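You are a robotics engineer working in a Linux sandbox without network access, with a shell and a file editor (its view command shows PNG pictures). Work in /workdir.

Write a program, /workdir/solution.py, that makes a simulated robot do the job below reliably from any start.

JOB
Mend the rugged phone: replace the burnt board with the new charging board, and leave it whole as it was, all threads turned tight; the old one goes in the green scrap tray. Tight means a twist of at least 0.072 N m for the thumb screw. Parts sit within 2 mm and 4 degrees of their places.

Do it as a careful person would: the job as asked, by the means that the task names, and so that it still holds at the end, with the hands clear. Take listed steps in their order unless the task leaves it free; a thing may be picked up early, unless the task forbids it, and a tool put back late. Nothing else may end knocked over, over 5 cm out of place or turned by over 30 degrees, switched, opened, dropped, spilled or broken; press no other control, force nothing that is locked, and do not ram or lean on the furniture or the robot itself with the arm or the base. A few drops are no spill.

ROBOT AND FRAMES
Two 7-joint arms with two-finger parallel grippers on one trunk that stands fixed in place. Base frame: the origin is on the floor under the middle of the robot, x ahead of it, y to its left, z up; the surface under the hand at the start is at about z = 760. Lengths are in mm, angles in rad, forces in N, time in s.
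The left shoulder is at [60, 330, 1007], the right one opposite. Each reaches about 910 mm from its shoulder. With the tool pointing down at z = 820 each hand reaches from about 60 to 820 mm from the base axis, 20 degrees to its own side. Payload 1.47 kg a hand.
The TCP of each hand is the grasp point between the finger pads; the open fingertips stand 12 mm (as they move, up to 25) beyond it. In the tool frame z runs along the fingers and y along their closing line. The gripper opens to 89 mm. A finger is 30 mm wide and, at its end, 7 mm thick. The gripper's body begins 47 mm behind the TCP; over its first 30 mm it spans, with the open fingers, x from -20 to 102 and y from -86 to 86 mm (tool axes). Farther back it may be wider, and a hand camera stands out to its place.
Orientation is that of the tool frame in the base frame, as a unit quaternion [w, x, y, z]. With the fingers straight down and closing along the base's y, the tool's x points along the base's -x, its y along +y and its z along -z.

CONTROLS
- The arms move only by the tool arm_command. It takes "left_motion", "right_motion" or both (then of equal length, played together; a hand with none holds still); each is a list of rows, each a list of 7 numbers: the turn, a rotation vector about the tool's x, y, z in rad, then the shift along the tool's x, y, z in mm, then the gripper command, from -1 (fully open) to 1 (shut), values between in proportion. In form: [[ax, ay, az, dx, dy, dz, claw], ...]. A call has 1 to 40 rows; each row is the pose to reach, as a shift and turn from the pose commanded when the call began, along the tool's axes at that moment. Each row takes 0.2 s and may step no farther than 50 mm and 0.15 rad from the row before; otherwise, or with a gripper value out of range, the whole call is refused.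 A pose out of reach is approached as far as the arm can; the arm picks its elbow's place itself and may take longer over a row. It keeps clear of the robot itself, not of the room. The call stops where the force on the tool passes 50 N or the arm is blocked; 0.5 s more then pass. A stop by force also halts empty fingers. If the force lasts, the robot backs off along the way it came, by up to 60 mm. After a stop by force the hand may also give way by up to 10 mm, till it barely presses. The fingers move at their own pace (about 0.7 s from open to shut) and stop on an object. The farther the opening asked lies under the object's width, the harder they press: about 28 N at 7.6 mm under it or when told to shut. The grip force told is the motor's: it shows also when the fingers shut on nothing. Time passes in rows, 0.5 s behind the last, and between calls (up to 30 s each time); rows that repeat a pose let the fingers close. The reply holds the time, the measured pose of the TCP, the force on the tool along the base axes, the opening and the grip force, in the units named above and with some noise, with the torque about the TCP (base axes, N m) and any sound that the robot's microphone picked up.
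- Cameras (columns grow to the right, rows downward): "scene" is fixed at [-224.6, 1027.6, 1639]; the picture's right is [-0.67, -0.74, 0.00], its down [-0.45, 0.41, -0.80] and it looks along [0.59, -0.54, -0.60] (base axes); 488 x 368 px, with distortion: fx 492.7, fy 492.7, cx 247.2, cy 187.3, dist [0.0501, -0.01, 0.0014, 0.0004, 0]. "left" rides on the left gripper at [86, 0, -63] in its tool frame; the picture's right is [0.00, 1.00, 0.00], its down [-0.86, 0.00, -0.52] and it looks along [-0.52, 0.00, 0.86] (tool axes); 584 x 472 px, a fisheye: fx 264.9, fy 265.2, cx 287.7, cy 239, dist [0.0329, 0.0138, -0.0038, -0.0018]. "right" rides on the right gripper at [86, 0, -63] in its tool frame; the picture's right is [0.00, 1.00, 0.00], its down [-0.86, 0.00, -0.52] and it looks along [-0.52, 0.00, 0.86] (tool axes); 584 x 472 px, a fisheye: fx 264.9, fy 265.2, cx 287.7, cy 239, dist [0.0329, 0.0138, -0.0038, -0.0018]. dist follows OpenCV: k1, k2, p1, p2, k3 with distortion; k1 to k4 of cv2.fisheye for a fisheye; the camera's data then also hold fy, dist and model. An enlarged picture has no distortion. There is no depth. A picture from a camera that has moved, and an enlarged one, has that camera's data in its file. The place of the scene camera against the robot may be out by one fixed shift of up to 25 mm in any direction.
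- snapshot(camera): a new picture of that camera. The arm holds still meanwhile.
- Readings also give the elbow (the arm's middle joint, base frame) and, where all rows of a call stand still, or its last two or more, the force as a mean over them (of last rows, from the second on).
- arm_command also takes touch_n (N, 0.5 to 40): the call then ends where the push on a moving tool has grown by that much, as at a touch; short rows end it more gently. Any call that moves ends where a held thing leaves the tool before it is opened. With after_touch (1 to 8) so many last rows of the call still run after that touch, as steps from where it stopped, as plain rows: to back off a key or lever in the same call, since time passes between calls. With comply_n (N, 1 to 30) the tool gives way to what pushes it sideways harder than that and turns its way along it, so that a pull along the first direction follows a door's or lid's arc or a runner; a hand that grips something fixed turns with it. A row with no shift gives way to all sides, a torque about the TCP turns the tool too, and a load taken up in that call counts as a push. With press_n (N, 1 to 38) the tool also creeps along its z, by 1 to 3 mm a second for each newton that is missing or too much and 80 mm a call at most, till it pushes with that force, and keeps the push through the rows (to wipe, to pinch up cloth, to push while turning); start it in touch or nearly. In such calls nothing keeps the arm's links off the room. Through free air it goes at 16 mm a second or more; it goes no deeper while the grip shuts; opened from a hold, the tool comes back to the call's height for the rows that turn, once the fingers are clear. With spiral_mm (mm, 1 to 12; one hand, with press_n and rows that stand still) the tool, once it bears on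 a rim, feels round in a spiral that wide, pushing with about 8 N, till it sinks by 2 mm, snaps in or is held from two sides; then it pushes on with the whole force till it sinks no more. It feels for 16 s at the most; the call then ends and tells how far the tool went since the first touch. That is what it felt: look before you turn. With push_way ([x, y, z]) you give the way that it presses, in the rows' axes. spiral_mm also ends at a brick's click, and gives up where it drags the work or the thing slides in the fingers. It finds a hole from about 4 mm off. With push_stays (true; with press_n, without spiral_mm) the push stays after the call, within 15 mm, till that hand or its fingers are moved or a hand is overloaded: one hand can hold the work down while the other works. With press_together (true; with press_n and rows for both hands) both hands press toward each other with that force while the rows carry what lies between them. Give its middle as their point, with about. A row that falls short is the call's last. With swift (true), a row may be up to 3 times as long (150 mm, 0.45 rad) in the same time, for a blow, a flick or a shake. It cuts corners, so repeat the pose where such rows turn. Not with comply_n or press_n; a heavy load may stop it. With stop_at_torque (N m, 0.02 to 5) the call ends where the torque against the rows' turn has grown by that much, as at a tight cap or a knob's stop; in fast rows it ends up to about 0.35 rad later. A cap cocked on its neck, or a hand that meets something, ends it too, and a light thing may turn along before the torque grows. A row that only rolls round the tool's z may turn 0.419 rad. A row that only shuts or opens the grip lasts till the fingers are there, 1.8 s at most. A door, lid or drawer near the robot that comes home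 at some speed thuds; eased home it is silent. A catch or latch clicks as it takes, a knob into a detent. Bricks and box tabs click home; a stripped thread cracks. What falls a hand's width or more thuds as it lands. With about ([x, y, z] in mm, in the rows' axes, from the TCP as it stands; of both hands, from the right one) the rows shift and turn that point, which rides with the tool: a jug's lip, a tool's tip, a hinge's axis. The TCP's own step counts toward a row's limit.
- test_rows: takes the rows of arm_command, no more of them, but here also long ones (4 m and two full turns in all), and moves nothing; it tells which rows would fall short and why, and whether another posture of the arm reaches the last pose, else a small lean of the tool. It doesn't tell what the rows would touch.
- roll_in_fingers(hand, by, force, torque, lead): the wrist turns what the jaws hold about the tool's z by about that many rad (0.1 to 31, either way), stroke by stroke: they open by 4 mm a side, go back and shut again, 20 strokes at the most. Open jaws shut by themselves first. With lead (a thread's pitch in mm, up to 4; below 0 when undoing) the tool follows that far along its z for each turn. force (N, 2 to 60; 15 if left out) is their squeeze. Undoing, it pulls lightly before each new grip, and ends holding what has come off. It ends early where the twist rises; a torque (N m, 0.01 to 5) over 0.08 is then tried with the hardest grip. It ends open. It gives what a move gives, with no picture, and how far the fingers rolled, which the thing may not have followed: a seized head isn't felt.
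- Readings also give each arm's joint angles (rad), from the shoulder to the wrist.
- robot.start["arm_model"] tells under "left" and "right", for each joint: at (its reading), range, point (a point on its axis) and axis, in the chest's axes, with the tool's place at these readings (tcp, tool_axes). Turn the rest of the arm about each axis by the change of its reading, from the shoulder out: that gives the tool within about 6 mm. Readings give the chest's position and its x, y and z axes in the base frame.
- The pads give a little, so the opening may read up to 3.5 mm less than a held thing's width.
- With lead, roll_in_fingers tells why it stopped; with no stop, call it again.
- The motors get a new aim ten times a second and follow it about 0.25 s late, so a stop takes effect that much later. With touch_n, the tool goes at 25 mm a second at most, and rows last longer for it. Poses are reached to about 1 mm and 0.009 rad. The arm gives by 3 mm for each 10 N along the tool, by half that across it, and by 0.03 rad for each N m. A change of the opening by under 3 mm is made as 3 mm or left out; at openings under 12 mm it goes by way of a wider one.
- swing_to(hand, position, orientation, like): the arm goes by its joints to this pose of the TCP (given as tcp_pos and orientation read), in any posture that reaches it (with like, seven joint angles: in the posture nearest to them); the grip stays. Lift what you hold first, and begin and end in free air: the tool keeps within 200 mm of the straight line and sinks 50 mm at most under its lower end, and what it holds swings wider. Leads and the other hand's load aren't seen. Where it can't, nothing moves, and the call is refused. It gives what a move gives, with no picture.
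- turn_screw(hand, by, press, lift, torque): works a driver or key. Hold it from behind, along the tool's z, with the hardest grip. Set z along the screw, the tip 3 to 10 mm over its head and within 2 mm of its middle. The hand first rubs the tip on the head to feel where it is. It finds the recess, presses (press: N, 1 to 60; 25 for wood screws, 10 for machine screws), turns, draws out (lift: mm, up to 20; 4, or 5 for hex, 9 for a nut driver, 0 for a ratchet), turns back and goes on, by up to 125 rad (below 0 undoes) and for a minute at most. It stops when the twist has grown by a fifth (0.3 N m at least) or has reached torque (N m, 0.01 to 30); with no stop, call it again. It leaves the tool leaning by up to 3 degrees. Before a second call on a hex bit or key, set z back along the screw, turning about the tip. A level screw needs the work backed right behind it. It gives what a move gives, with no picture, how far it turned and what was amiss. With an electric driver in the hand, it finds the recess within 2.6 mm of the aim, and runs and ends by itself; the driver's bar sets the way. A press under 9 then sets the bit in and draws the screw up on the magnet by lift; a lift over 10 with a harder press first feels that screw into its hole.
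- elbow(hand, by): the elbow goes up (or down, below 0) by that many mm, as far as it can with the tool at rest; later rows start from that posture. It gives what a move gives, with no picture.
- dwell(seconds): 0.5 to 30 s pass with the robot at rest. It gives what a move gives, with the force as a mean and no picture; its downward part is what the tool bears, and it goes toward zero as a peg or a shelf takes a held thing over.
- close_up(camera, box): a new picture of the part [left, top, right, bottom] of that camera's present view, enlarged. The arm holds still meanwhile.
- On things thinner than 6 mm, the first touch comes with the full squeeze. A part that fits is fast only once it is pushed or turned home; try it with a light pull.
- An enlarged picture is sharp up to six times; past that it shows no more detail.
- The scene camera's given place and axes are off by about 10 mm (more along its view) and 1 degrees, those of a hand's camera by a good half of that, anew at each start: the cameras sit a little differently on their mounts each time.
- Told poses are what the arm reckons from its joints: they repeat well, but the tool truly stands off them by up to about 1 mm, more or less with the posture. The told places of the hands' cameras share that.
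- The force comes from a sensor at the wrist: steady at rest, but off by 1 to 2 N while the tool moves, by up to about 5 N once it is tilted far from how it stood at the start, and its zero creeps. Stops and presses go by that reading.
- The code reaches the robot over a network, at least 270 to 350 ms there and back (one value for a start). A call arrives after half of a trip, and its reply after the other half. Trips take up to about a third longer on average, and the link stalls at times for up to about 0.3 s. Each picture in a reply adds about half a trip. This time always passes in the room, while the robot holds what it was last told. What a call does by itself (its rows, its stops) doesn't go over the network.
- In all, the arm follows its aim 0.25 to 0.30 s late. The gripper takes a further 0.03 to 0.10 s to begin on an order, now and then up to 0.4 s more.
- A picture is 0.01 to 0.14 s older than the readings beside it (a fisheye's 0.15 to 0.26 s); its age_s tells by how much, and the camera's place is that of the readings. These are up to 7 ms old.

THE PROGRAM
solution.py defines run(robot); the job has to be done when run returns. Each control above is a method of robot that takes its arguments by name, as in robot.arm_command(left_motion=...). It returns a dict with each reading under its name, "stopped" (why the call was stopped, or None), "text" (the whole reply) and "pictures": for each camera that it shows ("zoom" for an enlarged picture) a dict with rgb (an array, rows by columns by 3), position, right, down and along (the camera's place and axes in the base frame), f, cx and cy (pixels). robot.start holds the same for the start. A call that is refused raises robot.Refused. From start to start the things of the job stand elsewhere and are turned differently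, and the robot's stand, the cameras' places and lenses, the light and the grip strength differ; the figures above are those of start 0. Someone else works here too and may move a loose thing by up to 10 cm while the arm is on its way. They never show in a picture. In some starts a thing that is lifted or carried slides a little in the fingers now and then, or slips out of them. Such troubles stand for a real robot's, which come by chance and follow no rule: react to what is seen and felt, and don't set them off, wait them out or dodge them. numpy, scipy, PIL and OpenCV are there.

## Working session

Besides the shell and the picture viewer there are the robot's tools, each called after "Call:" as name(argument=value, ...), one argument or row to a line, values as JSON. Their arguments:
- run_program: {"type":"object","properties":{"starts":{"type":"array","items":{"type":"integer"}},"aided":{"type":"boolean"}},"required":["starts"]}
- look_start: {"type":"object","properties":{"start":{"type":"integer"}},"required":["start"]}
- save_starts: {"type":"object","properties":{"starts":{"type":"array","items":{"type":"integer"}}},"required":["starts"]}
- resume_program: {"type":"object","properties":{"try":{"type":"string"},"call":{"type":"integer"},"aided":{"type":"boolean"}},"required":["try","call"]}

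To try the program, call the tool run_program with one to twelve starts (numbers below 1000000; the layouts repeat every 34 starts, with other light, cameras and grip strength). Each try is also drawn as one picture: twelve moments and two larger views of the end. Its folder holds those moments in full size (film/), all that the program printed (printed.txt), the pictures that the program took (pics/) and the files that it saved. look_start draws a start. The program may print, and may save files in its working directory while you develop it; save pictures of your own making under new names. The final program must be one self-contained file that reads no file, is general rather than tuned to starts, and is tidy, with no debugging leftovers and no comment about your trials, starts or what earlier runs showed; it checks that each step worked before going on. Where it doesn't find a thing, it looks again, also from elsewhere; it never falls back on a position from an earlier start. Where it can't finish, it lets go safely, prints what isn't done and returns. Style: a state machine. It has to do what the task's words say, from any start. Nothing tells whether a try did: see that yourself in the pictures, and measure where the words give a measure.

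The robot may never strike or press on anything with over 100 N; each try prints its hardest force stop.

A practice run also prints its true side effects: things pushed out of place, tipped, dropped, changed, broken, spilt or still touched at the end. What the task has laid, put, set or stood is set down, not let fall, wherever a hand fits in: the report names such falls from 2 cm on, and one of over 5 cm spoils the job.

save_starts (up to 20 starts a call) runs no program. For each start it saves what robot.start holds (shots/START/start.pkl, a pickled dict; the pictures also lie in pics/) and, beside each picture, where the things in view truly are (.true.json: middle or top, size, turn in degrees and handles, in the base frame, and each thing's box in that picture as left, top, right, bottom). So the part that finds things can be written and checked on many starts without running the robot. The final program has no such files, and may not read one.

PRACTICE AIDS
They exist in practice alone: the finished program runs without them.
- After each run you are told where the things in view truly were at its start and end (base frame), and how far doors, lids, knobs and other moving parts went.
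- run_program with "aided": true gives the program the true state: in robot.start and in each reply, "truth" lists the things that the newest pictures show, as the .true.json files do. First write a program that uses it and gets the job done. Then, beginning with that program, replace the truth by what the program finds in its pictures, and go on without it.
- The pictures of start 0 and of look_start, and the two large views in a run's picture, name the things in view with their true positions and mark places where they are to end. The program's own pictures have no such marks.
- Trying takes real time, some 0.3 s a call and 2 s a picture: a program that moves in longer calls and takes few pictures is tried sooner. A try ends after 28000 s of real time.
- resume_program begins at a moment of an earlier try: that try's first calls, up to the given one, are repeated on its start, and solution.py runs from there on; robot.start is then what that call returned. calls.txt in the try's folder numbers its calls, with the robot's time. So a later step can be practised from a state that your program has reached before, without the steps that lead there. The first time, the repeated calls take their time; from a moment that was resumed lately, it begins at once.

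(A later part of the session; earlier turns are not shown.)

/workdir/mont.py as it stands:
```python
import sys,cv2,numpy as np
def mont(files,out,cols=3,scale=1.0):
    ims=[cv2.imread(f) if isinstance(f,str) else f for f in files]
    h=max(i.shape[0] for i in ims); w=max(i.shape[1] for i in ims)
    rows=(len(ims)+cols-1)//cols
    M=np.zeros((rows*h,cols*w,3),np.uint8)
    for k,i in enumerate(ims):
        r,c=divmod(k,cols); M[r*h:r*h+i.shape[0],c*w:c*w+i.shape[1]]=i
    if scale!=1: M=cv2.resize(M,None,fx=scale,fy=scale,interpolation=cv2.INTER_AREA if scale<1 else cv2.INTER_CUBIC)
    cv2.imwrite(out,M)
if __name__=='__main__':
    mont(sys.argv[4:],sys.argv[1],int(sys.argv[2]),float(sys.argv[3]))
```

```bash
cd /workdir && cat src/00_head.py src/10_vision.py src/20_match.py
```

```text
"""Replaces the burnt charging board of a rugged phone.

The left hand fetches the new board; the right hand opens the phone, swaps the boards and closes it again.
Every part is found in the hand cameras' pictures before it is taken and checked there after it is set down.
Lengths are in mm, angles in rad, forces in N.
"""
from collections import Counter
from enum import Enum
from itertools import combinations

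import cv2
import numpy as np
from scipy import ndimage
from scipy.optimize import least_squares
from scipy.spatial.transform import Rotation

# ---------------------------------------------------------------- geometry

UP = np.array([0.0, 0.0, 1.0])
OPEN = 88.8


def tip_length(width):
    """How far the fingertips stand beyond the TCP at an opening."""
    return float(np.interp(width, (0, 14, 26, 40, 56, 72, OPEN), (24.5, 25.3, 25.3, 24.3, 22.1, 18.2, 12.2)))


def rot(axis, angle):
    return Rotation.from_euler(axis, angle).as_matrix()


def rotvec(v):
    return Rotation.from_rotvec(v).as_matrix()


def wrap(angle):
    return (angle + np.pi) % (2 * np.pi) - np.pi


class Pose:
    """A rigid frame. `a @ b` chains two frames, `a(points)` maps points out of the frame."""

    def __init__(self, p=(0, 0, 0), R=None):
        self.p = np.array(p, float)
        self.R = np.eye(3) if R is None else np.array(R, float)

    @staticmethod
    def level(x, y, z, yaw=0.0):
        return Pose((x, y, z), rot("z", yaw))

    def __matmul__(self, other):
        return Pose(self(other.p), self.R @ other.R)

    def __call__(self, points):
        return np.asarray(points, float) @ self.R.T + self.p

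    def inv(self):
        return Pose(-self.R.T @ self.p, self.R.T)

    def moved(self, shift):
        return Pose(self.p + shift, self.R)

    def at_height(self, z):
        return Pose((self.p[0], self.p[1], z), self.R)

    def level_frame(self):
        return Pose.level(*self.p, self.yaw)

    def nudged(self, six):
        """Shifted and turned along its own axes by [dx, dy, dz, rx, ry, rz]."""
        return self @ Pose(six[:3], rotvec(six[3:]))

    @property
    def yaw(self):
        return float(np.arctan2(self.R[1, 0], self.R[0, 0]))

    @property
    def tilt(self):
        return float(np.arccos(np.clip(abs(self.R[2, 2]), 0, 1)))

    @property
    def angle(self):
        return float(np.linalg.norm(Rotation.from_matrix(self.R).as_rotvec()))


def rectangle(x0, x1, y0, y1):
    return np.array([[x0, y0], [x1, y0], [x1, y1], [x0, y1]], float)


def disc(x, y, radius, corners=20):
    a = np.arange(corners) * 2 * np.pi / corners
    return np.c_[x + radius * np.cos(a), y + radius * np.sin(a)]


def raised(outline, z):
    return np.c_[outline, np.full(len(outline), z)]


# ---------------------------------------------------------------- pictures

class View:
    """A picture and the camera that took it; `mount` corrects the camera's told place."""

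    def __init__(self, picture, mount=None, tool=None, width=OPEN):
        self.picture, self.tool, self.width = picture, tool, width
        self.rgb = np.asarray(picture["rgb"], np.float32)
        u, _, vt = np.linalg.svd(np.column_stack([picture[k] for k in ("right", "down", "along")]))
        self.told = Pose(picture["position"], u @ vt)
        self.camera = self.told @ (mount or Pose())

    def project(self, points, camera=None):
        x, y, z = np.atleast_2d((camera or self.camera).inv()(points)).T
        pic = self.picture
        if pic.get("model") == "fisheye":
            r = np.hypot(x, y) + 1e-9
            t = np.arctan2(r, z)
            scale = t * np.polyval([*pic["dist"][3::-1], 1], t * t) / r
        else:
            scale = 1 / np.maximum(z, 1e-3)
        return np.c_[pic["cx"] + pic["f"] * x * scale, pic["cy"] + pic.get("fy", pic["f"]) * y * scale]

    def inside(self, uv, margin=1):
        rows, columns = self.rgb.shape[:2]
        return ((uv[..., 0] >= margin) & (uv[..., 0] < columns - 1 - margin)
                & (uv[..., 1] >= margin) & (uv[..., 1] < rows - 1 - margin))

    def hidden(self, points):
        """Which points the hand's own fingers cover."""
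        covered = np.zeros(len(points), bool)
        if self.tool is None:
            return covered
        eye = self.tool.inv()(self.camera.p)
        rays = self.tool.inv()(points) - eye + 1e-9
        for side in (-1, 1):
            corners = np.array([[-16, side * (self.width / 2 - 0.5), -50],
                                [16, side * (self.width / 2 + 14), tip_length(self.width) + 1]])
            hits = (corners[:, None] - eye) / rays
            enter, leave = hits.min(0).max(1), hits.max(0).min(1)
            covered |= (enter < leave) & (enter < 1)
        return covered

    def pixels_per_mm(self, point):
        return self.picture["f"] / np.linalg.norm(point - self.camera.p)

    def plan(self, frame, half_x, half_y, step):
        return Plan(self, frame, half_x, half_y, step)


class Plan:
    """A view resampled onto the x-y plane of a frame: columns run along x, rows along y."""

    def __init__(self, view, frame, half_x, half_y, step):
        self.frame, self.step = frame, step
        self.middle = np.array([round(half_x / step), round(half_y / step)])
        columns, rows = np.meshgrid(np.arange(2 * self.middle[0] + 1), np.arange(2 * self.middle[1] + 1))
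        self.points = self.point(np.c_[columns.ravel(), rows.ravel()]).reshape(*rows.shape, 3)
        uv = view.project(self.points.reshape(-1, 3)).reshape(*rows.shape, 2).astype(np.float32)
        rgb = view.rgb
        blur = 0.4 * step * view.pixels_per_mm(frame.p)
        if blur > 0.5:
            rgb = cv2.GaussianBlur(rgb, (0, 0), blur)
        self.rgb = cv2.remap(rgb, uv[..., 0], uv[..., 1], cv2.INTER_LINEAR, borderMode=cv2.BORDER_REPLICATE)
        self.seen = view.inside(uv)

    def point(self, cells):
        return self.frame(raised((np.atleast_2d(cells) - self.middle) * self.step, 0))

    def cell(self, points):
        return np.atleast_2d(self.frame.inv()(points))[:, :2] / self.step + self.middle
# ---------------------------------------------------------------- matching patterns to pictures

class Patch:
    """A flat, evenly coloured area of a part. With `against`, its rim serves for exact fits."""

    def __init__(self, outline, z, colour, against=None):
        self.outline, self.z = np.asarray(outline, float), z
        self.colour = None if colour is None else np.array(colour, float)
        self.against = against


class Pattern:
    """What a part looks like from above, in its own frame."""

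    def __init__(self, patches, spacing):
        self.patches = patches
        points, normals, weights = [], [], []
        for patch in patches:
            if patch.against is None:
                continue
            weight = patch.colour - patch.against
            for a, b in zip(patch.outline, np.roll(patch.outline, -1, axis=0)):
                length = np.linalg.norm(b - a)
                count = max(1, int(length / spacing))
                for k in range(count):
                    points.append([*(a + (b - a) * (k + 1) / (count + 1)), patch.z])
                    normals.append([(b[1] - a[1]) / length, (a[0] - b[0]) / length, 0])
                    weights.append(weight / np.linalg.norm(weight))
        self.points, self.normals, self.weights = map(np.array, (points, normals, weights))
        self.radius = max(np.linalg.norm(patch.outline, axis=1).max() for patch in patches)

    def paint(self, yaw, step):
        """The pattern as a small picture and the mask of its known cells."""
        fine, half = 3, int(self.radius / step) + 2
        size = 2 * half + 1
        canvas = np.zeros((size * fine, size * fine, 4), np.float32)
        for patch in self.patches:
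            cells = (patch.outline @ rot("z", yaw)[:2, :2].T / step + half + 0.5) * fine - 0.5
            value = (0, 0, 0, 0) if patch.colour is None else (*patch.colour, 1)
            cv2.fillPoly(canvas, [np.round(cells * 16).astype(np.int32)], value, shift=4)
        canvas = cv2.resize(canvas, (size, size), interpolation=cv2.INTER_AREA)
        cover = cv2.GaussianBlur(canvas, (0, 0), 0.7)
        return cover[..., :3] / np.maximum(cover[..., 3:], 1e-3), (canvas[..., 3] > 0.9).astype(np.float32)


def search(view, pattern, frame, reach, turns, step, keep=3):
    """The likeliest poses of a pattern in a frame's plane, within `reach` of its origin, as (likeness, pose)."""
    half = reach + pattern.radius + 3 * step
    plan = view.plan(frame, half, half, step)
    image = plan.rgb - plan.rgb.mean()
    squares = (image ** 2).sum(2)
    best, best_turn = -1.0, 0.0
    for turn in turns:
        colours, mask = pattern.paint(turn, step)
        cells = mask.sum()
        template = (colours - (colours * mask[..., None]).sum() / (3 * cells)) * mask[..., None]
        product = cv2.matchTemplate(image, template.astype(np.float32), cv2.TM_CCORR)
        total = cv2.matchTemplate(image.sum(2), mask, cv2.TM_CCORR)
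        spread = cv2.matchTemplate(squares, mask, cv2.TM_CCORR) - total ** 2 / (3 * cells)
        likeness = product / np.sqrt((np.maximum(spread, 0) + 200 * cells) * (template ** 2).sum())
        best_turn = np.where(likeness > best, turn, best_turn)
        best = np.maximum(best, likeness)
    rim = (image.shape[0] - best.shape[0]) // 2
    best = np.where(plan.seen[rim:-rim, rim:-rim], best, -1).astype(np.float32)
    found = []
    for _ in range(keep):
        _, likeness, _, cell = cv2.minMaxLoc(best)
        turn = rot("z", best_turn[cell[1], cell[0]])
        found.append((likeness, Pose(plan.point(np.add(cell, rim))[0], frame.R @ turn)))
        cv2.circle(best, cell, max(2, int(0.12 * reach / step)), -1, -1)
    return found


class Edges:
    """Where a pattern's rims truly lie in a view, sought within `reach` mm of where a pose puts them."""

    def __init__(self, view, pattern, pose, reach, camera=None):
        world = pose(pattern.points)
        normals = pattern.normals @ pose.R.T
        uv = view.project(world, camera)
        along = view.project(world + np.cross(pose.R[:, 2], normals), camera) - uv
        along /= np.linalg.norm(along, axis=1, keepdims=True) + 1e-9
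        across = np.c_[-along[:, 1], along[:, 0]]
        scale = ((view.project(world + normals, camera) - uv) * across).sum(1)
        across *= np.sign(scale)[:, None]
        scale = np.maximum(np.abs(scale), 1e-3)
        span = int(2 * np.clip(reach * np.median(scale), 2, 40)) + 6
        offsets = 0.5 * np.arange(-span, span + 1)
        profile = 0
        for side in (-1.0, 0.0, 1.0):
            at = (uv + side * along)[:, None] + offsets[:, None] * across[:, None]
            at = at.astype(np.float32)
            colours = cv2.remap(view.rgb, at[..., 0], at[..., 1], cv2.INTER_CUBIC)
            profile = profile + (colours * pattern.weights[:, None]).sum(2) / 3
        fall = -2 * ndimage.gaussian_filter1d(profile, 2.0, axis=1, order=1)
        rows = np.arange(len(uv))
        peak = 5 + np.argmax((fall * (1 - 0.4 * (offsets / offsets[-1]) ** 2))[:, 5:-5], axis=1)
        before, here, after = (fall[rows, peak + k] for k in (-1, 0, 1))
        shift = np.clip((after - before) / np.maximum(2 * (2 * here - before - after), 1e-6), -1, 1)
        self.visible = view.inside(uv, 4) & ~view.hidden(world)
        strong = (here > 3.0) & (here >= before - 0.05 * here) & (here >= after - 0.05 * here)
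        self.used = self.visible & strong
        self.view, self.points = view, pattern.points[self.used]
        self.across, self.scale = across[self.used], scale[self.used]
        self.pixels = (uv + (offsets[peak] + 0.5 * shift)[:, None] * across)[self.used]

    def misses(self, pose, camera=None):
        """How far, in mm, each rim point lies from the edge found for it."""
        if not len(self.points):
            return np.zeros(0)
        return ((self.view.project(pose(self.points), camera) - self.pixels) * self.across).sum(1) / self.scale

    def hits(self, pose):
        return (np.abs(self.misses(pose)) < np.maximum(0.3, 0.8 / self.scale)).sum()


def robust(misses, scale):
    return np.sign(misses) * np.sqrt(np.log1p((misses / scale) ** 2))


LEVEL = (30, 30, 0.01, 1e-4, 1e-4, 0.5)
FREE = (30, 30, 30, 0.5, 0.5, 0.5)
HELD = (30, 30, 30, 0.02, 0.5, 0.1)
FIXED = (0.01, 0.01, 0.01, 1e-4, 1e-4, 1e-4)


def fit(views, pattern, pose, doubt=LEVEL, reaches=(2.5, 1.2, 0.6)):
    """Refines a pose on the edges in some views, and tells which share of the rims then agrees with them.

    `doubt` is how far each of the pose's six numbers may be off.
    """
    doubt, six = np.array(doubt, float), np.zeros(6)
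    for reach in reaches:
        edges = [Edges(view, pattern, pose.nudged(six * doubt), reach) for view in views]

        def errors(x):
            trial = pose.nudged(x * doubt)
            return np.concatenate([robust(e.misses(trial), 0.25 * reach) for e in edges] + [x])

        six = least_squares(errors, six, x_scale="jac", max_nfev=25).x
    pose = pose.nudged(six * doubt)
    expected = max(sum(e.visible.sum() for e in edges), 0.4 * len(pattern.points))
    return pose, sum(e.hits(pose) for e in edges) / expected


def solve_mount(sightings, pattern, pose, pose_doubt):
    """How a hand's camera truly sits, and where the pattern is, from (view, fitted pose) pairs."""
    doubt = np.r_[[6, 6, 6, 0.012, 0.012, 0.012], pose_doubt]
    edges = [Edges(view, pattern, seen, 0.6) for view, seen in sightings]
    targets = [view.camera.inv()(seen(pattern.points[::12])) for view, seen in sightings]

    def unpack(x):
        x = x * doubt
        return Pose(x[:3], rotvec(x[3:6])), pose.nudged(x[6:])

    def rough(x):
        mount, trial = unpack(x)
        return np.concatenate([((view.told @ mount).inv()(trial(pattern.points[::12])) - target).ravel()
                               for (view, _), target in zip(sightings, targets)] + [x])

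    def exact(x):
        mount, trial = unpack(x)
        return np.concatenate([robust(e.misses(trial, e.view.told @ mount), 0.4) for e in edges] + [x])

    x = least_squares(exact, least_squares(rough, np.zeros(12)).x, x_scale="jac", max_nfev=40).x
    mount, pose = unpack(x)
    return mount, pose, max(np.median(np.abs(e.misses(pose, e.view.told @ mount))) for e in edges)
```

```bash
cd /workdir && cat src/30_parts.py src/40_hand.py
```

```text
# ---------------------------------------------------------------- the parts
# A part's frame lies on its top face. x runs along the phone towards its speaker end, z points up.

TABLE = 760.0
PHONE_TOP = TABLE + 35.0
SCREWS = (-77.0, 77.0)

ORANGE, SLATE, GREY, WHITE = (215, 110, 55), (65, 65, 70), (115, 115, 130), (210, 210, 220)
BLACK, BLUE, BRASS, YELLOW = (30, 28, 30), (55, 75, 135), (190, 150, 50), (210, 190, 45)
RED, GREEN, OLIVE = (185, 70, 70), (40, 130, 70), (75, 75, 40)

SHELL_PATTERN = Pattern(
    [Patch([[-86, -28], [-76, -38], [76, -38], [86, -28], [86, 28], [76, 38], [-76, 38], [-86, 28]], 0, ORANGE),
     Patch(rectangle(-69, -51, 0, 30), 0, SLATE), Patch(rectangle(-25, 25, -9, 9), 0, SLATE)]
    + [Patch(rectangle(x - 1.22, x + 1.22, y, y + 18), 0.7, SLATE, ORANGE)
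       for x in -34.76 + 8 * np.arange(13) for y in (-32, 14)]
    + [Patch(disc(x, 0, 12), 0, None) for x in SCREWS], spacing=3.0)

PHONE_PATTERN = Pattern(
    [Patch(rectangle(-72, -38, -27, 27), -11, BLUE), Patch(rectangle(-68, -56, -26, -4), -9.55, WHITE, BLUE)]
    + [Patch(rectangle(-67, -57, y - 5, y + 5), -5.35, WHITE) for y in (8, 21)]
    + [Patch(disc(-62.1, y, 3.25, 12), -5.35, BLACK, WHITE) for y in (8, 21)]
    + [Patch(disc(x, 0, 4.55), -1.8, BRASS) for x in SCREWS]
    + [Patch(disc(x, 0, 2.2, 16), -1.8, BLACK, BRASS) for x in SCREWS], spacing=2.0)

BATTERY_PATTERN = Pattern(
    [Patch(rectangle(-33, 31.5, -27, 27), 0, YELLOW), Patch(rectangle(-30, 30, -25, 25), 0, WHITE, YELLOW),
     Patch(rectangle(-33.5, -30.5, -12, 12), 0, RED), Patch(rectangle(-13, 12, -19, -13.5), 0, GREY),
     Patch(rectangle(-19, 18, 2.5, 8), 0, (150, 150, 165)), Patch(rectangle(-23, 23, 11, 17), 0, (150, 150, 165))],
    spacing=2.0)

SPEAKER_PATTERN = Pattern(
    [Patch(rectangle(-14, 14, -27, 27), 0, GREY), Patch(rectangle(-28, -14, -20, 20), 0, GREY),
     Patch(rectangle(-7.95, 7.95, -16.95, 16.95), 0, WHITE, GREY)]
    + [Patch(rectangle(-5.95, 5.95, y - 0.78, y + 0.78), 0, SLATE, WHITE) for y in 3.19 * (np.arange(10) - 4.5)],
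    spacing=1.5)


def board_pattern(colour, marks):
    return Pattern([Patch(rectangle(-12, 12, -24, 24), -3, colour), *marks,
                    Patch(rectangle(-9.9, 1.9, -21.9, -12.1), -0.3, WHITE, SLATE),
                    Patch(disc(-4, 16, 5), -0.1, WHITE, SLATE)], spacing=1.2)


NEW_BOARD_PATTERN = board_pattern(GREEN, [Patch(rectangle(4.7, 11.7, -4, 4), -0.2, WHITE, SLATE),
                                          Patch(rectangle(-8, -1, -6, 8), -2, SLATE)])
OLD_BOARD_PATTERN = board_pattern(OLIVE, [Patch(disc(*blot), -1, BLACK) for blot in
                                          ((4, 0, 7), (-2, -6, 7), (5, 9, 5), (6, -12, 4))])
SPARE_PATTERN = Pattern([Patch(rectangle(-30, 30, -36, 36), 0, WHITE), *NEW_BOARD_PATTERN.patches], spacing=3.0)


class Part:
    """A thing to be found and, but for the phone itself, to be handled."""

    def __init__(self, name, pattern, grain, size, height, seat=(0, 0, 0), grip=(0, 0, 0), slack=10.0, lean=0.0):
        self.name, self.pattern = name, pattern
        self.grain = grain                                  # a cell size that resolves its pattern
        self.size, self.height = np.array(size), height     # half its length and width; its whole height
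        self.rest = Pose((0, 0, height), rot("y", 0))       # how it lies on a flat surface
        if lean:
            self.rest = Pose((0, 0, 8.8), rot("y", lean))
        self.seat = Pose(seat)                              # its place in the phone
        self.middle, self.width, self.depth = grip          # where along x, across what and how deep it is taken
        self.slack = slack                                  # how much wider the fingers open round it
        self.pose = None                                    # where it was last seen

    def grasp(self):
        """The tool's pose in the part's frame."""
        return Pose((self.middle, 0, tip_length(self.width) - self.depth), pointing_down(0))

    def side_grasp(self, lean):
        """A board taken across its narrow width, by a hand that may lean to reach farther."""
        axes = pointing_down(-np.pi / 2, lean)
        corner = np.array([0, -min(15, 2 / np.tan(lean + 1e-3)), -5.4 - 4 * np.sin(lean)])
        return Pose(corner - axes @ (-15, 0, tip_length(2 * self.size[0])), axes)
# ---------------------------------------------------------------- the hands

class Setback(Exception):
    """A step did not work out; it may be tried again."""


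def pointing_down(yaw, lean=0.0):
    """Tool axes with the fingers down. A lean raises the camera's side and sends the fingertips towards it."""
    return rot("z", yaw) @ np.diag([-1.0, 1.0, -1.0]) @ rot("y", lean)


class Hand:
    """One arm with its gripper and camera."""

    ROLL_LIMIT = 2.72

    def __init__(self, robot, side):
        self.robot, self.side = robot, side
        self.sign = 1 if side == "left" else -1
        self.shoulder = np.array([60.0, 330.0 * self.sign, 1007.0])
        self.lens = robot.start["pictures"][side]
        self.read(robot.start)
        self.eye = self.pose.inv() @ View(self.lens).told
        self.mount = Pose()
        self.opening = OPEN
        self.load = self.hold = None    # the part in the fingers, and its pose in the tool's frame

    def read(self, reply):
        w, x, y, z = reply[self.side + "_orientation"]
        self.pose = Pose(reply[self.side + "_tcp_pos"], Rotation.from_quat([x, y, z, w]).as_matrix())
        self.width = reply[self.side + "_width"]
        self.force = np.array(reply[self.side + "_ft_force"], float)
        self.twist = reply[self.side + "_moment"][2]
        self.wrist = reply[self.side + "_joint angles"][6]
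        return reply.get("stopped")

    def reaches(self, pose, spare=6.0):
        to_shoulder = self.shoulder - pose((0, 0, -246.7))
        along = to_shoulder @ pose.R[:, 2]
        across = np.linalg.norm(to_shoulder - along * pose.R[:, 2])
        return np.hypot(along, across - 76.0) <= 649.0 - spare

    def heading(self, pose, wrist=0.0):
        """A pose's yaw, counted on the turn of the wrist that lies nearest to the given one."""
        near = self.sign * (2.6 + wrist)
        return near + wrap(np.arctan2(-pose.R[0, 1], pose.R[1, 1]) - near)

    def send(self, steps, **options):
        """Plays rows of [turn, shift]; tells why they were stopped, if they were."""
        claw = float(np.clip(1 - 2 * self.opening / OPEN, -1, 1))
        rows = [[*map(float, step), claw] for step in steps]
        return self.read(self.robot.arm_command(**{self.side + "_motion": rows}, **options))

    def move(self, *targets, pace=45.0, **options):
        """Goes through the targets in straight lines, counted from where the tool truly is."""
        poses, start, yaw = [], self.pose, self.heading(self.pose, self.wrist)
        for target in targets:
            turn = self.heading(target) - yaw
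            bend = Rotation.from_matrix(start.R.T @ rot("z", -turn) @ target.R).as_rotvec()
            count = int(max(np.linalg.norm(target.p - start.p) / pace, (abs(turn) + np.linalg.norm(bend)) / 0.14)) + 1
            poses += [Pose(start.p + t * (target.p - start.p), rot("z", t * turn) @ start.R @ rotvec(t * bend))
                      for t in np.arange(1, count + 1) / count]
            start, yaw = target, yaw + turn
        base = self.pose
        for first in range(0, len(poses), 21):
            steps = [base.inv() @ pose for pose in poses[first:first + 21]]
            stopped = self.send([[*Rotation.from_matrix(s.R).as_rotvec(), *s.p] for s in steps], **options)
            if stopped:
                return stopped
            base = base @ steps[-1]
        return None

    def go(self, *targets, pace=45.0):
        """A move through free air that has to arrive."""
        stopped = self.move(*targets, pace=pace)
        self.check_load()
        if np.linalg.norm(self.pose.p - targets[-1].p) > 8:
            raise Setback(f"the {self.side} hand did not get there ({stopped or 'out of reach'})")

    def travel(self, target, height, pace=45.0):
        """Goes to a pose by way of a level path on which the TCP keeps at or above `height`."""
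        if np.linalg.norm(target.p[:2] - self.pose.p[:2]) < 12:
            return self.go(target, pace=pace)
        corners = [pose.at_height(height) for pose in (self.pose, target) if pose.p[2] < height - 2]
        return self.go(*corners, target, pace=pace)

    def rise(self, by, pace=20.0):
        """Straight up, without turning."""
        count = int(by / pace) + 1
        shift = self.pose.R.T @ UP * by
        self.send([[0, 0, 0, *(shift * k / count)] for k in range(1, count + 1)])
        self.check_load()

    def sink(self, by, touch, pace=1.2):
        """Straight down till it touches something; tells whether it did."""
        count = min(int(by / pace) + 1, 40)
        shift = self.pose.R.T @ UP * -by
        stopped = self.send([[0, 0, 0, *(shift * k / count)] for k in range(1, count + 1)], touch_n=touch)
        self.check_load()
        return bool(stopped)

    def settle(self, target, within=0.2):
        """Corrects the tool's place over a target till it is that near."""
        for _ in range(3):
            self.move(target, pace=10.0)
            if np.linalg.norm((self.pose.p - target.p)[:2]) < within:
                break

    def roll(self, angle, sink=0.0, pace=0.41, regrip=None, **options):
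        """Turns about the tool's z, after setting the fingers to a new opening if one is given."""
        count = min(int(abs(angle) / pace) + 1, 39)
        steps = [[0, 0, angle * k / count, 0, 0, sink * k / count] for k in range(1, count + 1)]
        if regrip is not None:
            self.opening = regrip
            steps.insert(0, np.zeros(6))
        return self.send(steps, **options)

    def roll_left(self, way):
        """How far the tool can still roll one way (1 or -1) about its z."""
        return way * self.ROLL_LIMIT + self.sign * self.wrist

    def grip(self, opening):
        self.opening = opening
        self.send([np.zeros(6)])

    def check_load(self):
        """Raises a setback if the part has left the fingers."""
        part = self.load
        if part and self.width < self.opening + 4:
            part.pose, self.load = self.pose @ self.hold, None
            raise Setback(f"the {part.name} slipped out of the fingers")

    def looking_from(self, place, axes):
        """The tool's pose that puts the camera at a place."""
        return Pose(place - axes @ self.eye.p, axes)

    def snapshot(self):
        return self.view(self.robot.snapshot(camera=self.side)["pictures"][self.side])

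    def close_up(self, point, radius):
        """An enlarged picture of what lies within a radius of a point."""
        ahead = View(self.lens)
        uv = ahead.project(point + raised(disc(0, 0, radius), 0), self.pose @ self.eye @ self.mount)
        size = np.array(ahead.rgb.shape[1::-1])
        low, high = np.clip(uv.min(0), 0, size - 40), np.clip(uv.max(0), 40, size)
        half = min(max((high - low).max() / 2, 30), size.min() / 2)
        middle = np.clip((low + high) / 2, half, size - half)
        box = [int(v) for v in (*(middle - half), *(middle + half))]
        return self.view(self.robot.close_up(camera=self.side, box=box)["pictures"]["zoom"])

    def view(self, picture):
        return View(picture, self.mount, self.pose, self.width)
```

```bash
cd /workdir && cat src/50_bench.py; cat dev.py build.py vlib.py
```

```text
# ---------------------------------------------------------------- the bench

TRAY_RIM, TRAY_FLOOR, TRAY_ROOM = TABLE + 24.0, TABLE + 4.0, np.array([58.0, 43.0])


def find_tray(view, around, reach):
    """The scrap tray's pose at the height of its rim, long side along x, or None."""
    plan = view.plan(Pose((*around[:2], TRAY_RIM)), reach + 85, reach + 85, 2.0)
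    r, g, b = np.moveaxis(cv2.GaussianBlur(plan.rgb, (0, 0), 1) + 3, 2, 0)
    green = plan.seen & (g > r) & (g > b) & (r + b < 1.58 * g) & (b > 0.42 * g)
    green = ndimage.binary_opening(ndimage.binary_fill_holes(ndimage.binary_closing(green)), iterations=3)
    labels, count = ndimage.label(green)
    for label in range(1, count + 1):
        cells = np.argwhere(labels == label)[:, ::-1].astype(np.float32)
        middle, (a, b), angle = cv2.minAreaRect(cells)
        if 105 < 2 * max(a, b) < 155 and 78 < 2 * min(a, b) < 120 and len(cells) > 0.6 * a * b:
            return Pose(plan.point(middle)[0], rot("z", np.radians(angle + (0 if a > b else 90))))
    return None


class Bench:
    """A map of the table top. A place counts as bare where it looks the same from different viewpoints."""

    STEP = 4.0

    def __init__(self, views, phone):
        self.origin = np.array([phone.p[0], -170.0, TABLE])
        plans = [view.plan(Pose(self.origin), 280, 480, self.STEP) for view in views]
        self.points = plans[0].points
        flat = self.points.reshape(-1, 3)
        seen = [plan.seen & ~view.hidden(flat).reshape(plan.seen.shape)
                & (np.linalg.norm(self.points - view.camera.p, axis=2) < 1.9 * (view.camera.p[2] - TABLE))
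                for view, plan in zip(views, plans)]
        shades = [np.log(cv2.GaussianBlur(plan.rgb, (0, 0), 0.7) + 25) for plan in plans]
        unlike = np.full(seen[0].shape, -1.0)
        for a, b in combinations(range(len(views)), 2):
            both = seen[a] & seen[b]
            weight = both[..., None].astype(np.float32)
            difference = (shades[a] - shades[b]) * weight
            difference -= cv2.GaussianBlur(difference, (0, 0), 6) / (cv2.GaussianBlur(weight, (0, 0), 6)[..., None] + 1e-6)
            unlike = np.where(both, np.maximum(unlike, np.abs(difference).max(2)), unlike)
        self.unlike = unlike
        on_table = self.points[..., 0] > self.front_edge(shades, seen, phone)
        labels, _ = ndimage.label(ndimage.binary_opening(unlike > 0.16) & on_table, np.ones((3, 3)))
        self.raised = (labels > 0) & (np.bincount(labels.ravel())[labels] > 24)
        solid = ndimage.binary_fill_holes(ndimage.binary_closing(self.raised, iterations=3))
        self.bare = on_table & (unlike >= 0) & ~solid

    def front_edge(self, shades, seen, phone):
        """The x of the table's front edge: the strongest long line between the robot and the phone."""
        steps = np.concatenate([np.linalg.norm(np.gradient(shade, axis=1), axis=2)[known.any(1)]
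                                * known[known.any(1)] for shade, known in zip(shades, seen)])
        xs = self.points[0, :, 0]
        return xs[np.argmax(np.where(xs < phone.p[0] - 50, np.percentile(steps, 40, axis=0), 0))]

    def covered(self, pose, half):
        """The cells under a rectangle."""
        return (np.abs(pose.level_frame().inv()(self.points)[..., :2]) < half).all(2)

    def rule_out(self, point):
        self.bare &= ~self.covered(Pose(point), (30, 30))

    def spots(self, half, taken, near):
        """Bare places for a rectangle that lies along the table's axes, the roomy and near ones first."""
        free = self.bare.copy()
        for pose, size in taken:
            free &= ~self.covered(pose, size)
        cells = 2 * np.ceil(np.array(half[::-1]) / self.STEP).astype(int) + 1
        room = ndimage.distance_transform_edt(ndimage.minimum_filter(free, cells, mode="constant")) * self.STEP
        places = self.points[room > 0]
        cost = np.linalg.norm(places[:, :2] - near[:2], axis=1) - 6 * np.minimum(room[room > 0], 24)
        return places[np.argsort(cost)]

    def crosses_clutter(self, start, end, radius, known):
        """Whether something of unknown height stands within a radius of a straight path."""
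        clutter = self.raised.copy()
        for pose, size in known:
            clutter &= ~self.covered(pose, np.add(size, 45))
        path = np.linspace(start[:2], end[:2], 25)
        return bool((np.linalg.norm(self.points[clutter][:, None, :2] - path, axis=2) < radius).any())


# ================================================================ DEV HARNESS (not part of the final program)
import pickle as _pk, time as _time, traceback as _tb
_LOG = open('log.txt', 'a', buffering=1)
np.set_printoptions(precision=2, suppress=True, linewidth=220)
def log(*a): print(*a, file=_LOG)
def ps(p): return 'None' if p is None else '%s yaw %.2f tilt %.2f' % (p.p, np.degrees(p.yaw), np.degrees(p.tilt))
def six(m): return '%s %s' % (m.p, np.degrees(Rotation.from_matrix(m.R).as_rotvec()))
class Spy:
    def __init__(s, robot):
        s._r = robot; s.start = robot.start; s.Refused = robot.Refused; s.n = N0; s.truth = {}
    def __getattr__(s, name):
        def call(**kw):
            try: rep = getattr(s._r, name)(**kw)
            except s._r.Refused as e:
                log('  REFUSED', name, e); raise
            s.n += 1
            h = kw.get('hand') or kw.get('camera') or ('left' if 'left_motion' in kw else 'right')
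            if 'pictures' in rep and rep['pictures'] and name in ('snapshot', 'close_up'):
                pic = list(rep['pictures'].values())[0]
                _pk.dump({'pic': pic, 'hand': h}, open('p%03d.pkl' % s.n, 'wb'))
                log('  #%d %s %s' % (s.n, name, kw.get('box', '')))
            else:
                rows = kw.get(h + '_motion'); opt = {k: v for k, v in kw.items() if not k.endswith('_motion')}
                ex = {k: v for k, v in rep.items() if not k.startswith(('left', 'right', 'chest')) and k not in ('pictures', 'truth', 'text', 'time_s', 'stopped')}
                log('  #%d t%.0f %s %s%s %s -> %s F%s Mz %.2f w%.1f/%.0f j7 %.2f %s %s' % (s.n, rep['time_s'], h[0], name if not rows else '%dr' % len(rows), np.array(rows[-1]) if rows else '', opt or '',
                    rep[h + '_tcp_pos'], rep[h + '_ft_force'], rep[h + '_moment'][2], rep[h + '_width'], rep[h + '_finger_force'], rep[h + '_joint angles'][6], (rep['stopped'] or '')[:150].replace('the force on the tool changed by as much as', 'F'), ex or ''))
            t = rep.get('truth')
            if t:
                for x in (t['things'] if isinstance(t, dict) else t):
                    if 'centre' in x and any(k in x['name'] for k in ('board', 'speaker', 'battery', 'shell', 'screw', 'phone', 'tray')):
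                        key = x['name'] + (str(int(x['centre'][1] // 60)) if 'screw' in x['name'] else '')
                        val = (x['centre'], x.get('yaw'), x.get('tilt'))
                        if s.truth.get(key) != val: s.truth[key] = val; log('      TRUE', x['name'], *val)
            return rep
        return call
def _plain(o):
    if isinstance(o, Pose): return ('POSE', o.p.tolist(), o.R.tolist())
    if isinstance(o, np.ndarray): return ('ARR', o.tolist(), str(o.dtype))
    if isinstance(o, Part): return ('PART', o.name)
    if isinstance(o, (list, tuple)): return ('SEQ', [_plain(x) for x in o])
    if isinstance(o, (np.floating, np.integer)): return o.item()
    return o
def _dump(job):
    d = {}
    for k, v in vars(job).items():
        if isinstance(v, Hand): d[k] = {a: _plain(getattr(v, a)) for a in ('mount', 'eye', 'opening', 'load', 'hold', 'pose', 'width', 'wrist')}; d[k]['lens'] = {a: _plain(b) for a, b in v.lens.items() if a != 'rgb'}
        elif isinstance(v, Part): d[k] = {a: _plain(getattr(v, a)) for a in ('pose', 'spot') if hasattr(v, a)}
        elif isinstance(v, Bench): d[k] = {a: _plain(b) for a, b in vars(v).items()}
        elif k in ('tray', 'spare_tray', 'loose', 'tight', 'phone_measured'): d[k] = _plain(v)
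    return d
def _load(job, d):
    parts = {p.name: p for p in vars(job).values() if isinstance(p, Part)}
    def back(o):
        if isinstance(o, tuple):
            return {'POSE': lambda: Pose(o[1], o[2]), 'ARR': lambda: np.array(o[1], o[2]), 'PART': lambda: parts[o[1]], 'SEQ': lambda: [back(x) for x in o[1]]}[o[0]]()
        return o
    for k, v in d.items():
        if k == 'bench': job.bench = Bench.__new__(Bench)
            for a, b in v.items():
                if a == 'lens': b = {x: back(y) for x, y in b.items()}; b['rgb'] = np.zeros((472, 584, 3), np.uint8); setattr(getattr(job, k), a, b)
                else: setattr(getattr(job, k), a, back(b))
        else: setattr(job, k, back(v))
def _trace(cls, name, show):
    f = getattr(cls, name)
    def g(*a, **k):
        r = f(*a, **k); log('   ', name, show(r, *a, **k)); return r
    setattr(cls, name, g)
_fit = fit
def fit(views, pattern, pose, *a, **k):
    r = _fit(views, pattern, pose, *a, **k); log('      fit', ps(r[0]), '%.2f' % r[1]); return r
_sm = solve_mount
def solve_mount(*a):
    r = _sm(*a); log('    mount', six(r[0]), 'pose', ps(r[1]), '%.2f' % r[2]); return r
_print = print
def run(robot):
    spy = Spy(robot)
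    if SAVED:
        import zlib, base64
        d = _pk.loads(zlib.decompress(base64.b64decode(SAVED)))
        st = dict(robot.start); st['pictures'] = {}
        for h in ('left', 'right'):
            st['pictures'][h] = dict(rgb=np.zeros((472, 584, 3), np.uint8), position=[0, 0, 0], right=[1, 0, 0], down=[0, 1, 0], along=[0, 0, 1])
            for k, v in (('_orientation', [0, 0, 1, 0]), ('_tcp_pos', [0, 0, 0]), ('_width', 0), ('_ft_force', [0, 0, 0]), ('_moment', [0, 0, 0]), ('_joint angles', [0] * 7)): st.setdefault(h + k, v)
        spy.start = st
    job = Repair(spy)
    if SAVED: _load(job, d)
    step = job.step
    def traced(state):
        log('STATE', state.name, 'after call', spy.n)
        _pk.dump(_dump(job), open('state_%03d_%s.pkl' % (spy.n, state.name), 'wb'))
        if state.name == STOP: return State.DONE
        try: return step(state)
        except Exception as e:
            log('SETBACK', type(e).__name__, e)
            if not isinstance(e, Setback): log(_tb.format_exc())
            raise
    job.step = traced
    if 'experiment' in globals(): return experiment(job, spy)
    job.run(*([State[FIRST]] if FIRST else []))
"""build.py final | build.py dev [stop=STATE] [from=runs/X/state_N_STATE.pkl] [x=file]"""
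import sys,glob,re,zlib,base64
a=dict(x.split('=') for x in sys.argv[2:])
src=''
for f in sorted(glob.glob('/workdir/src/*.py')): src+=('\n\n' if src else '')+open(f).read().strip('\n')+'\n'
if sys.argv[1]=='dev':
    saved,n0,first='',0,None
    if 'from' in a:
        saved=base64.b64encode(zlib.compress(open(a['from'],'rb').read())).decode()
        m=re.search(r'state_(\d+)_(\w+)\.pkl',a['from']); n0=int(m[1]); first=a.get('first',m[2])
    src+=open('/workdir/dev.py').read()+f'\nSAVED={saved!r}\nN0={n0}\nFIRST={first!r}\nSTOP={a.get("stop")!r}\n'
    if 'x' in a: src+=open(a['x']).read()
compile(src,'solution.py','exec')
open('/workdir/solution.py','w').write(src); print(len(src.splitlines()),'lines')
import numpy as np, cv2, pickle, glob, sys, time
from scipy.spatial.transform import Rotation
from scipy.optimize import least_squares
from scipy import ndimage
from mont import mont
for f in sorted(glob.glob('/workdir/src/[0-8]*.py')): exec(compile(open(f).read(),f,'exec'))
def load(f): return pickle.load(open(f,'rb'))['pic']
def grid(plan,every=10):
    im=np.ascontiguousarray(np.clip(plan.rgb,0,255).astype(np.uint8)[...,::-1]); ov=im.copy()
    hx,hy=plan.middle*plan.step
    for x in range(-int(hx//every)*every,int(hx)+1,every):
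        c=int(round(x/plan.step+plan.middle[0])); cv2.line(ov,(c,0),(c,im.shape[0]),(255,255,0),1); cv2.putText(im,str(x),(c+2,12),0,.4,(0,255,255),1)
    for y in range(-int(hy//every)*every,int(hy)+1,every):
        c=int(round(y/plan.step+plan.middle[1])); cv2.line(ov,(0,c),(im.shape[1],c),(255,255,0),1); cv2.putText(im,str(y),(2,c-2),0,.4,(0,255,255),1)
    return cv2.addWeighted(im,.7,ov,.3,0)
np.set_printoptions(precision=2,suppress=True,linewidth=160)
def Rq(q): return Rotation.from_quat([q[1],q[2],q[3],q[0]]).as_matrix()
NOM=Pose((86,0,-63),np.column_stack([[0,1,0],[-.8549,0,-.5188],[-.5188,0,.8549]]))
def lv(f,h=None,mount=None,w=88.8):
    v=View(load(f),mount,None,w); v.tool=v.told@NOM.inv(); return v
def ps(p): return '%s yaw %.2f tilt %.2f'%(p.p,np.degrees(p.yaw),np.degrees(p.tilt))
def six(m): return '%s %s'%(m.p,np.degrees(Rotation.from_matrix(m.R).as_rotvec()))
```

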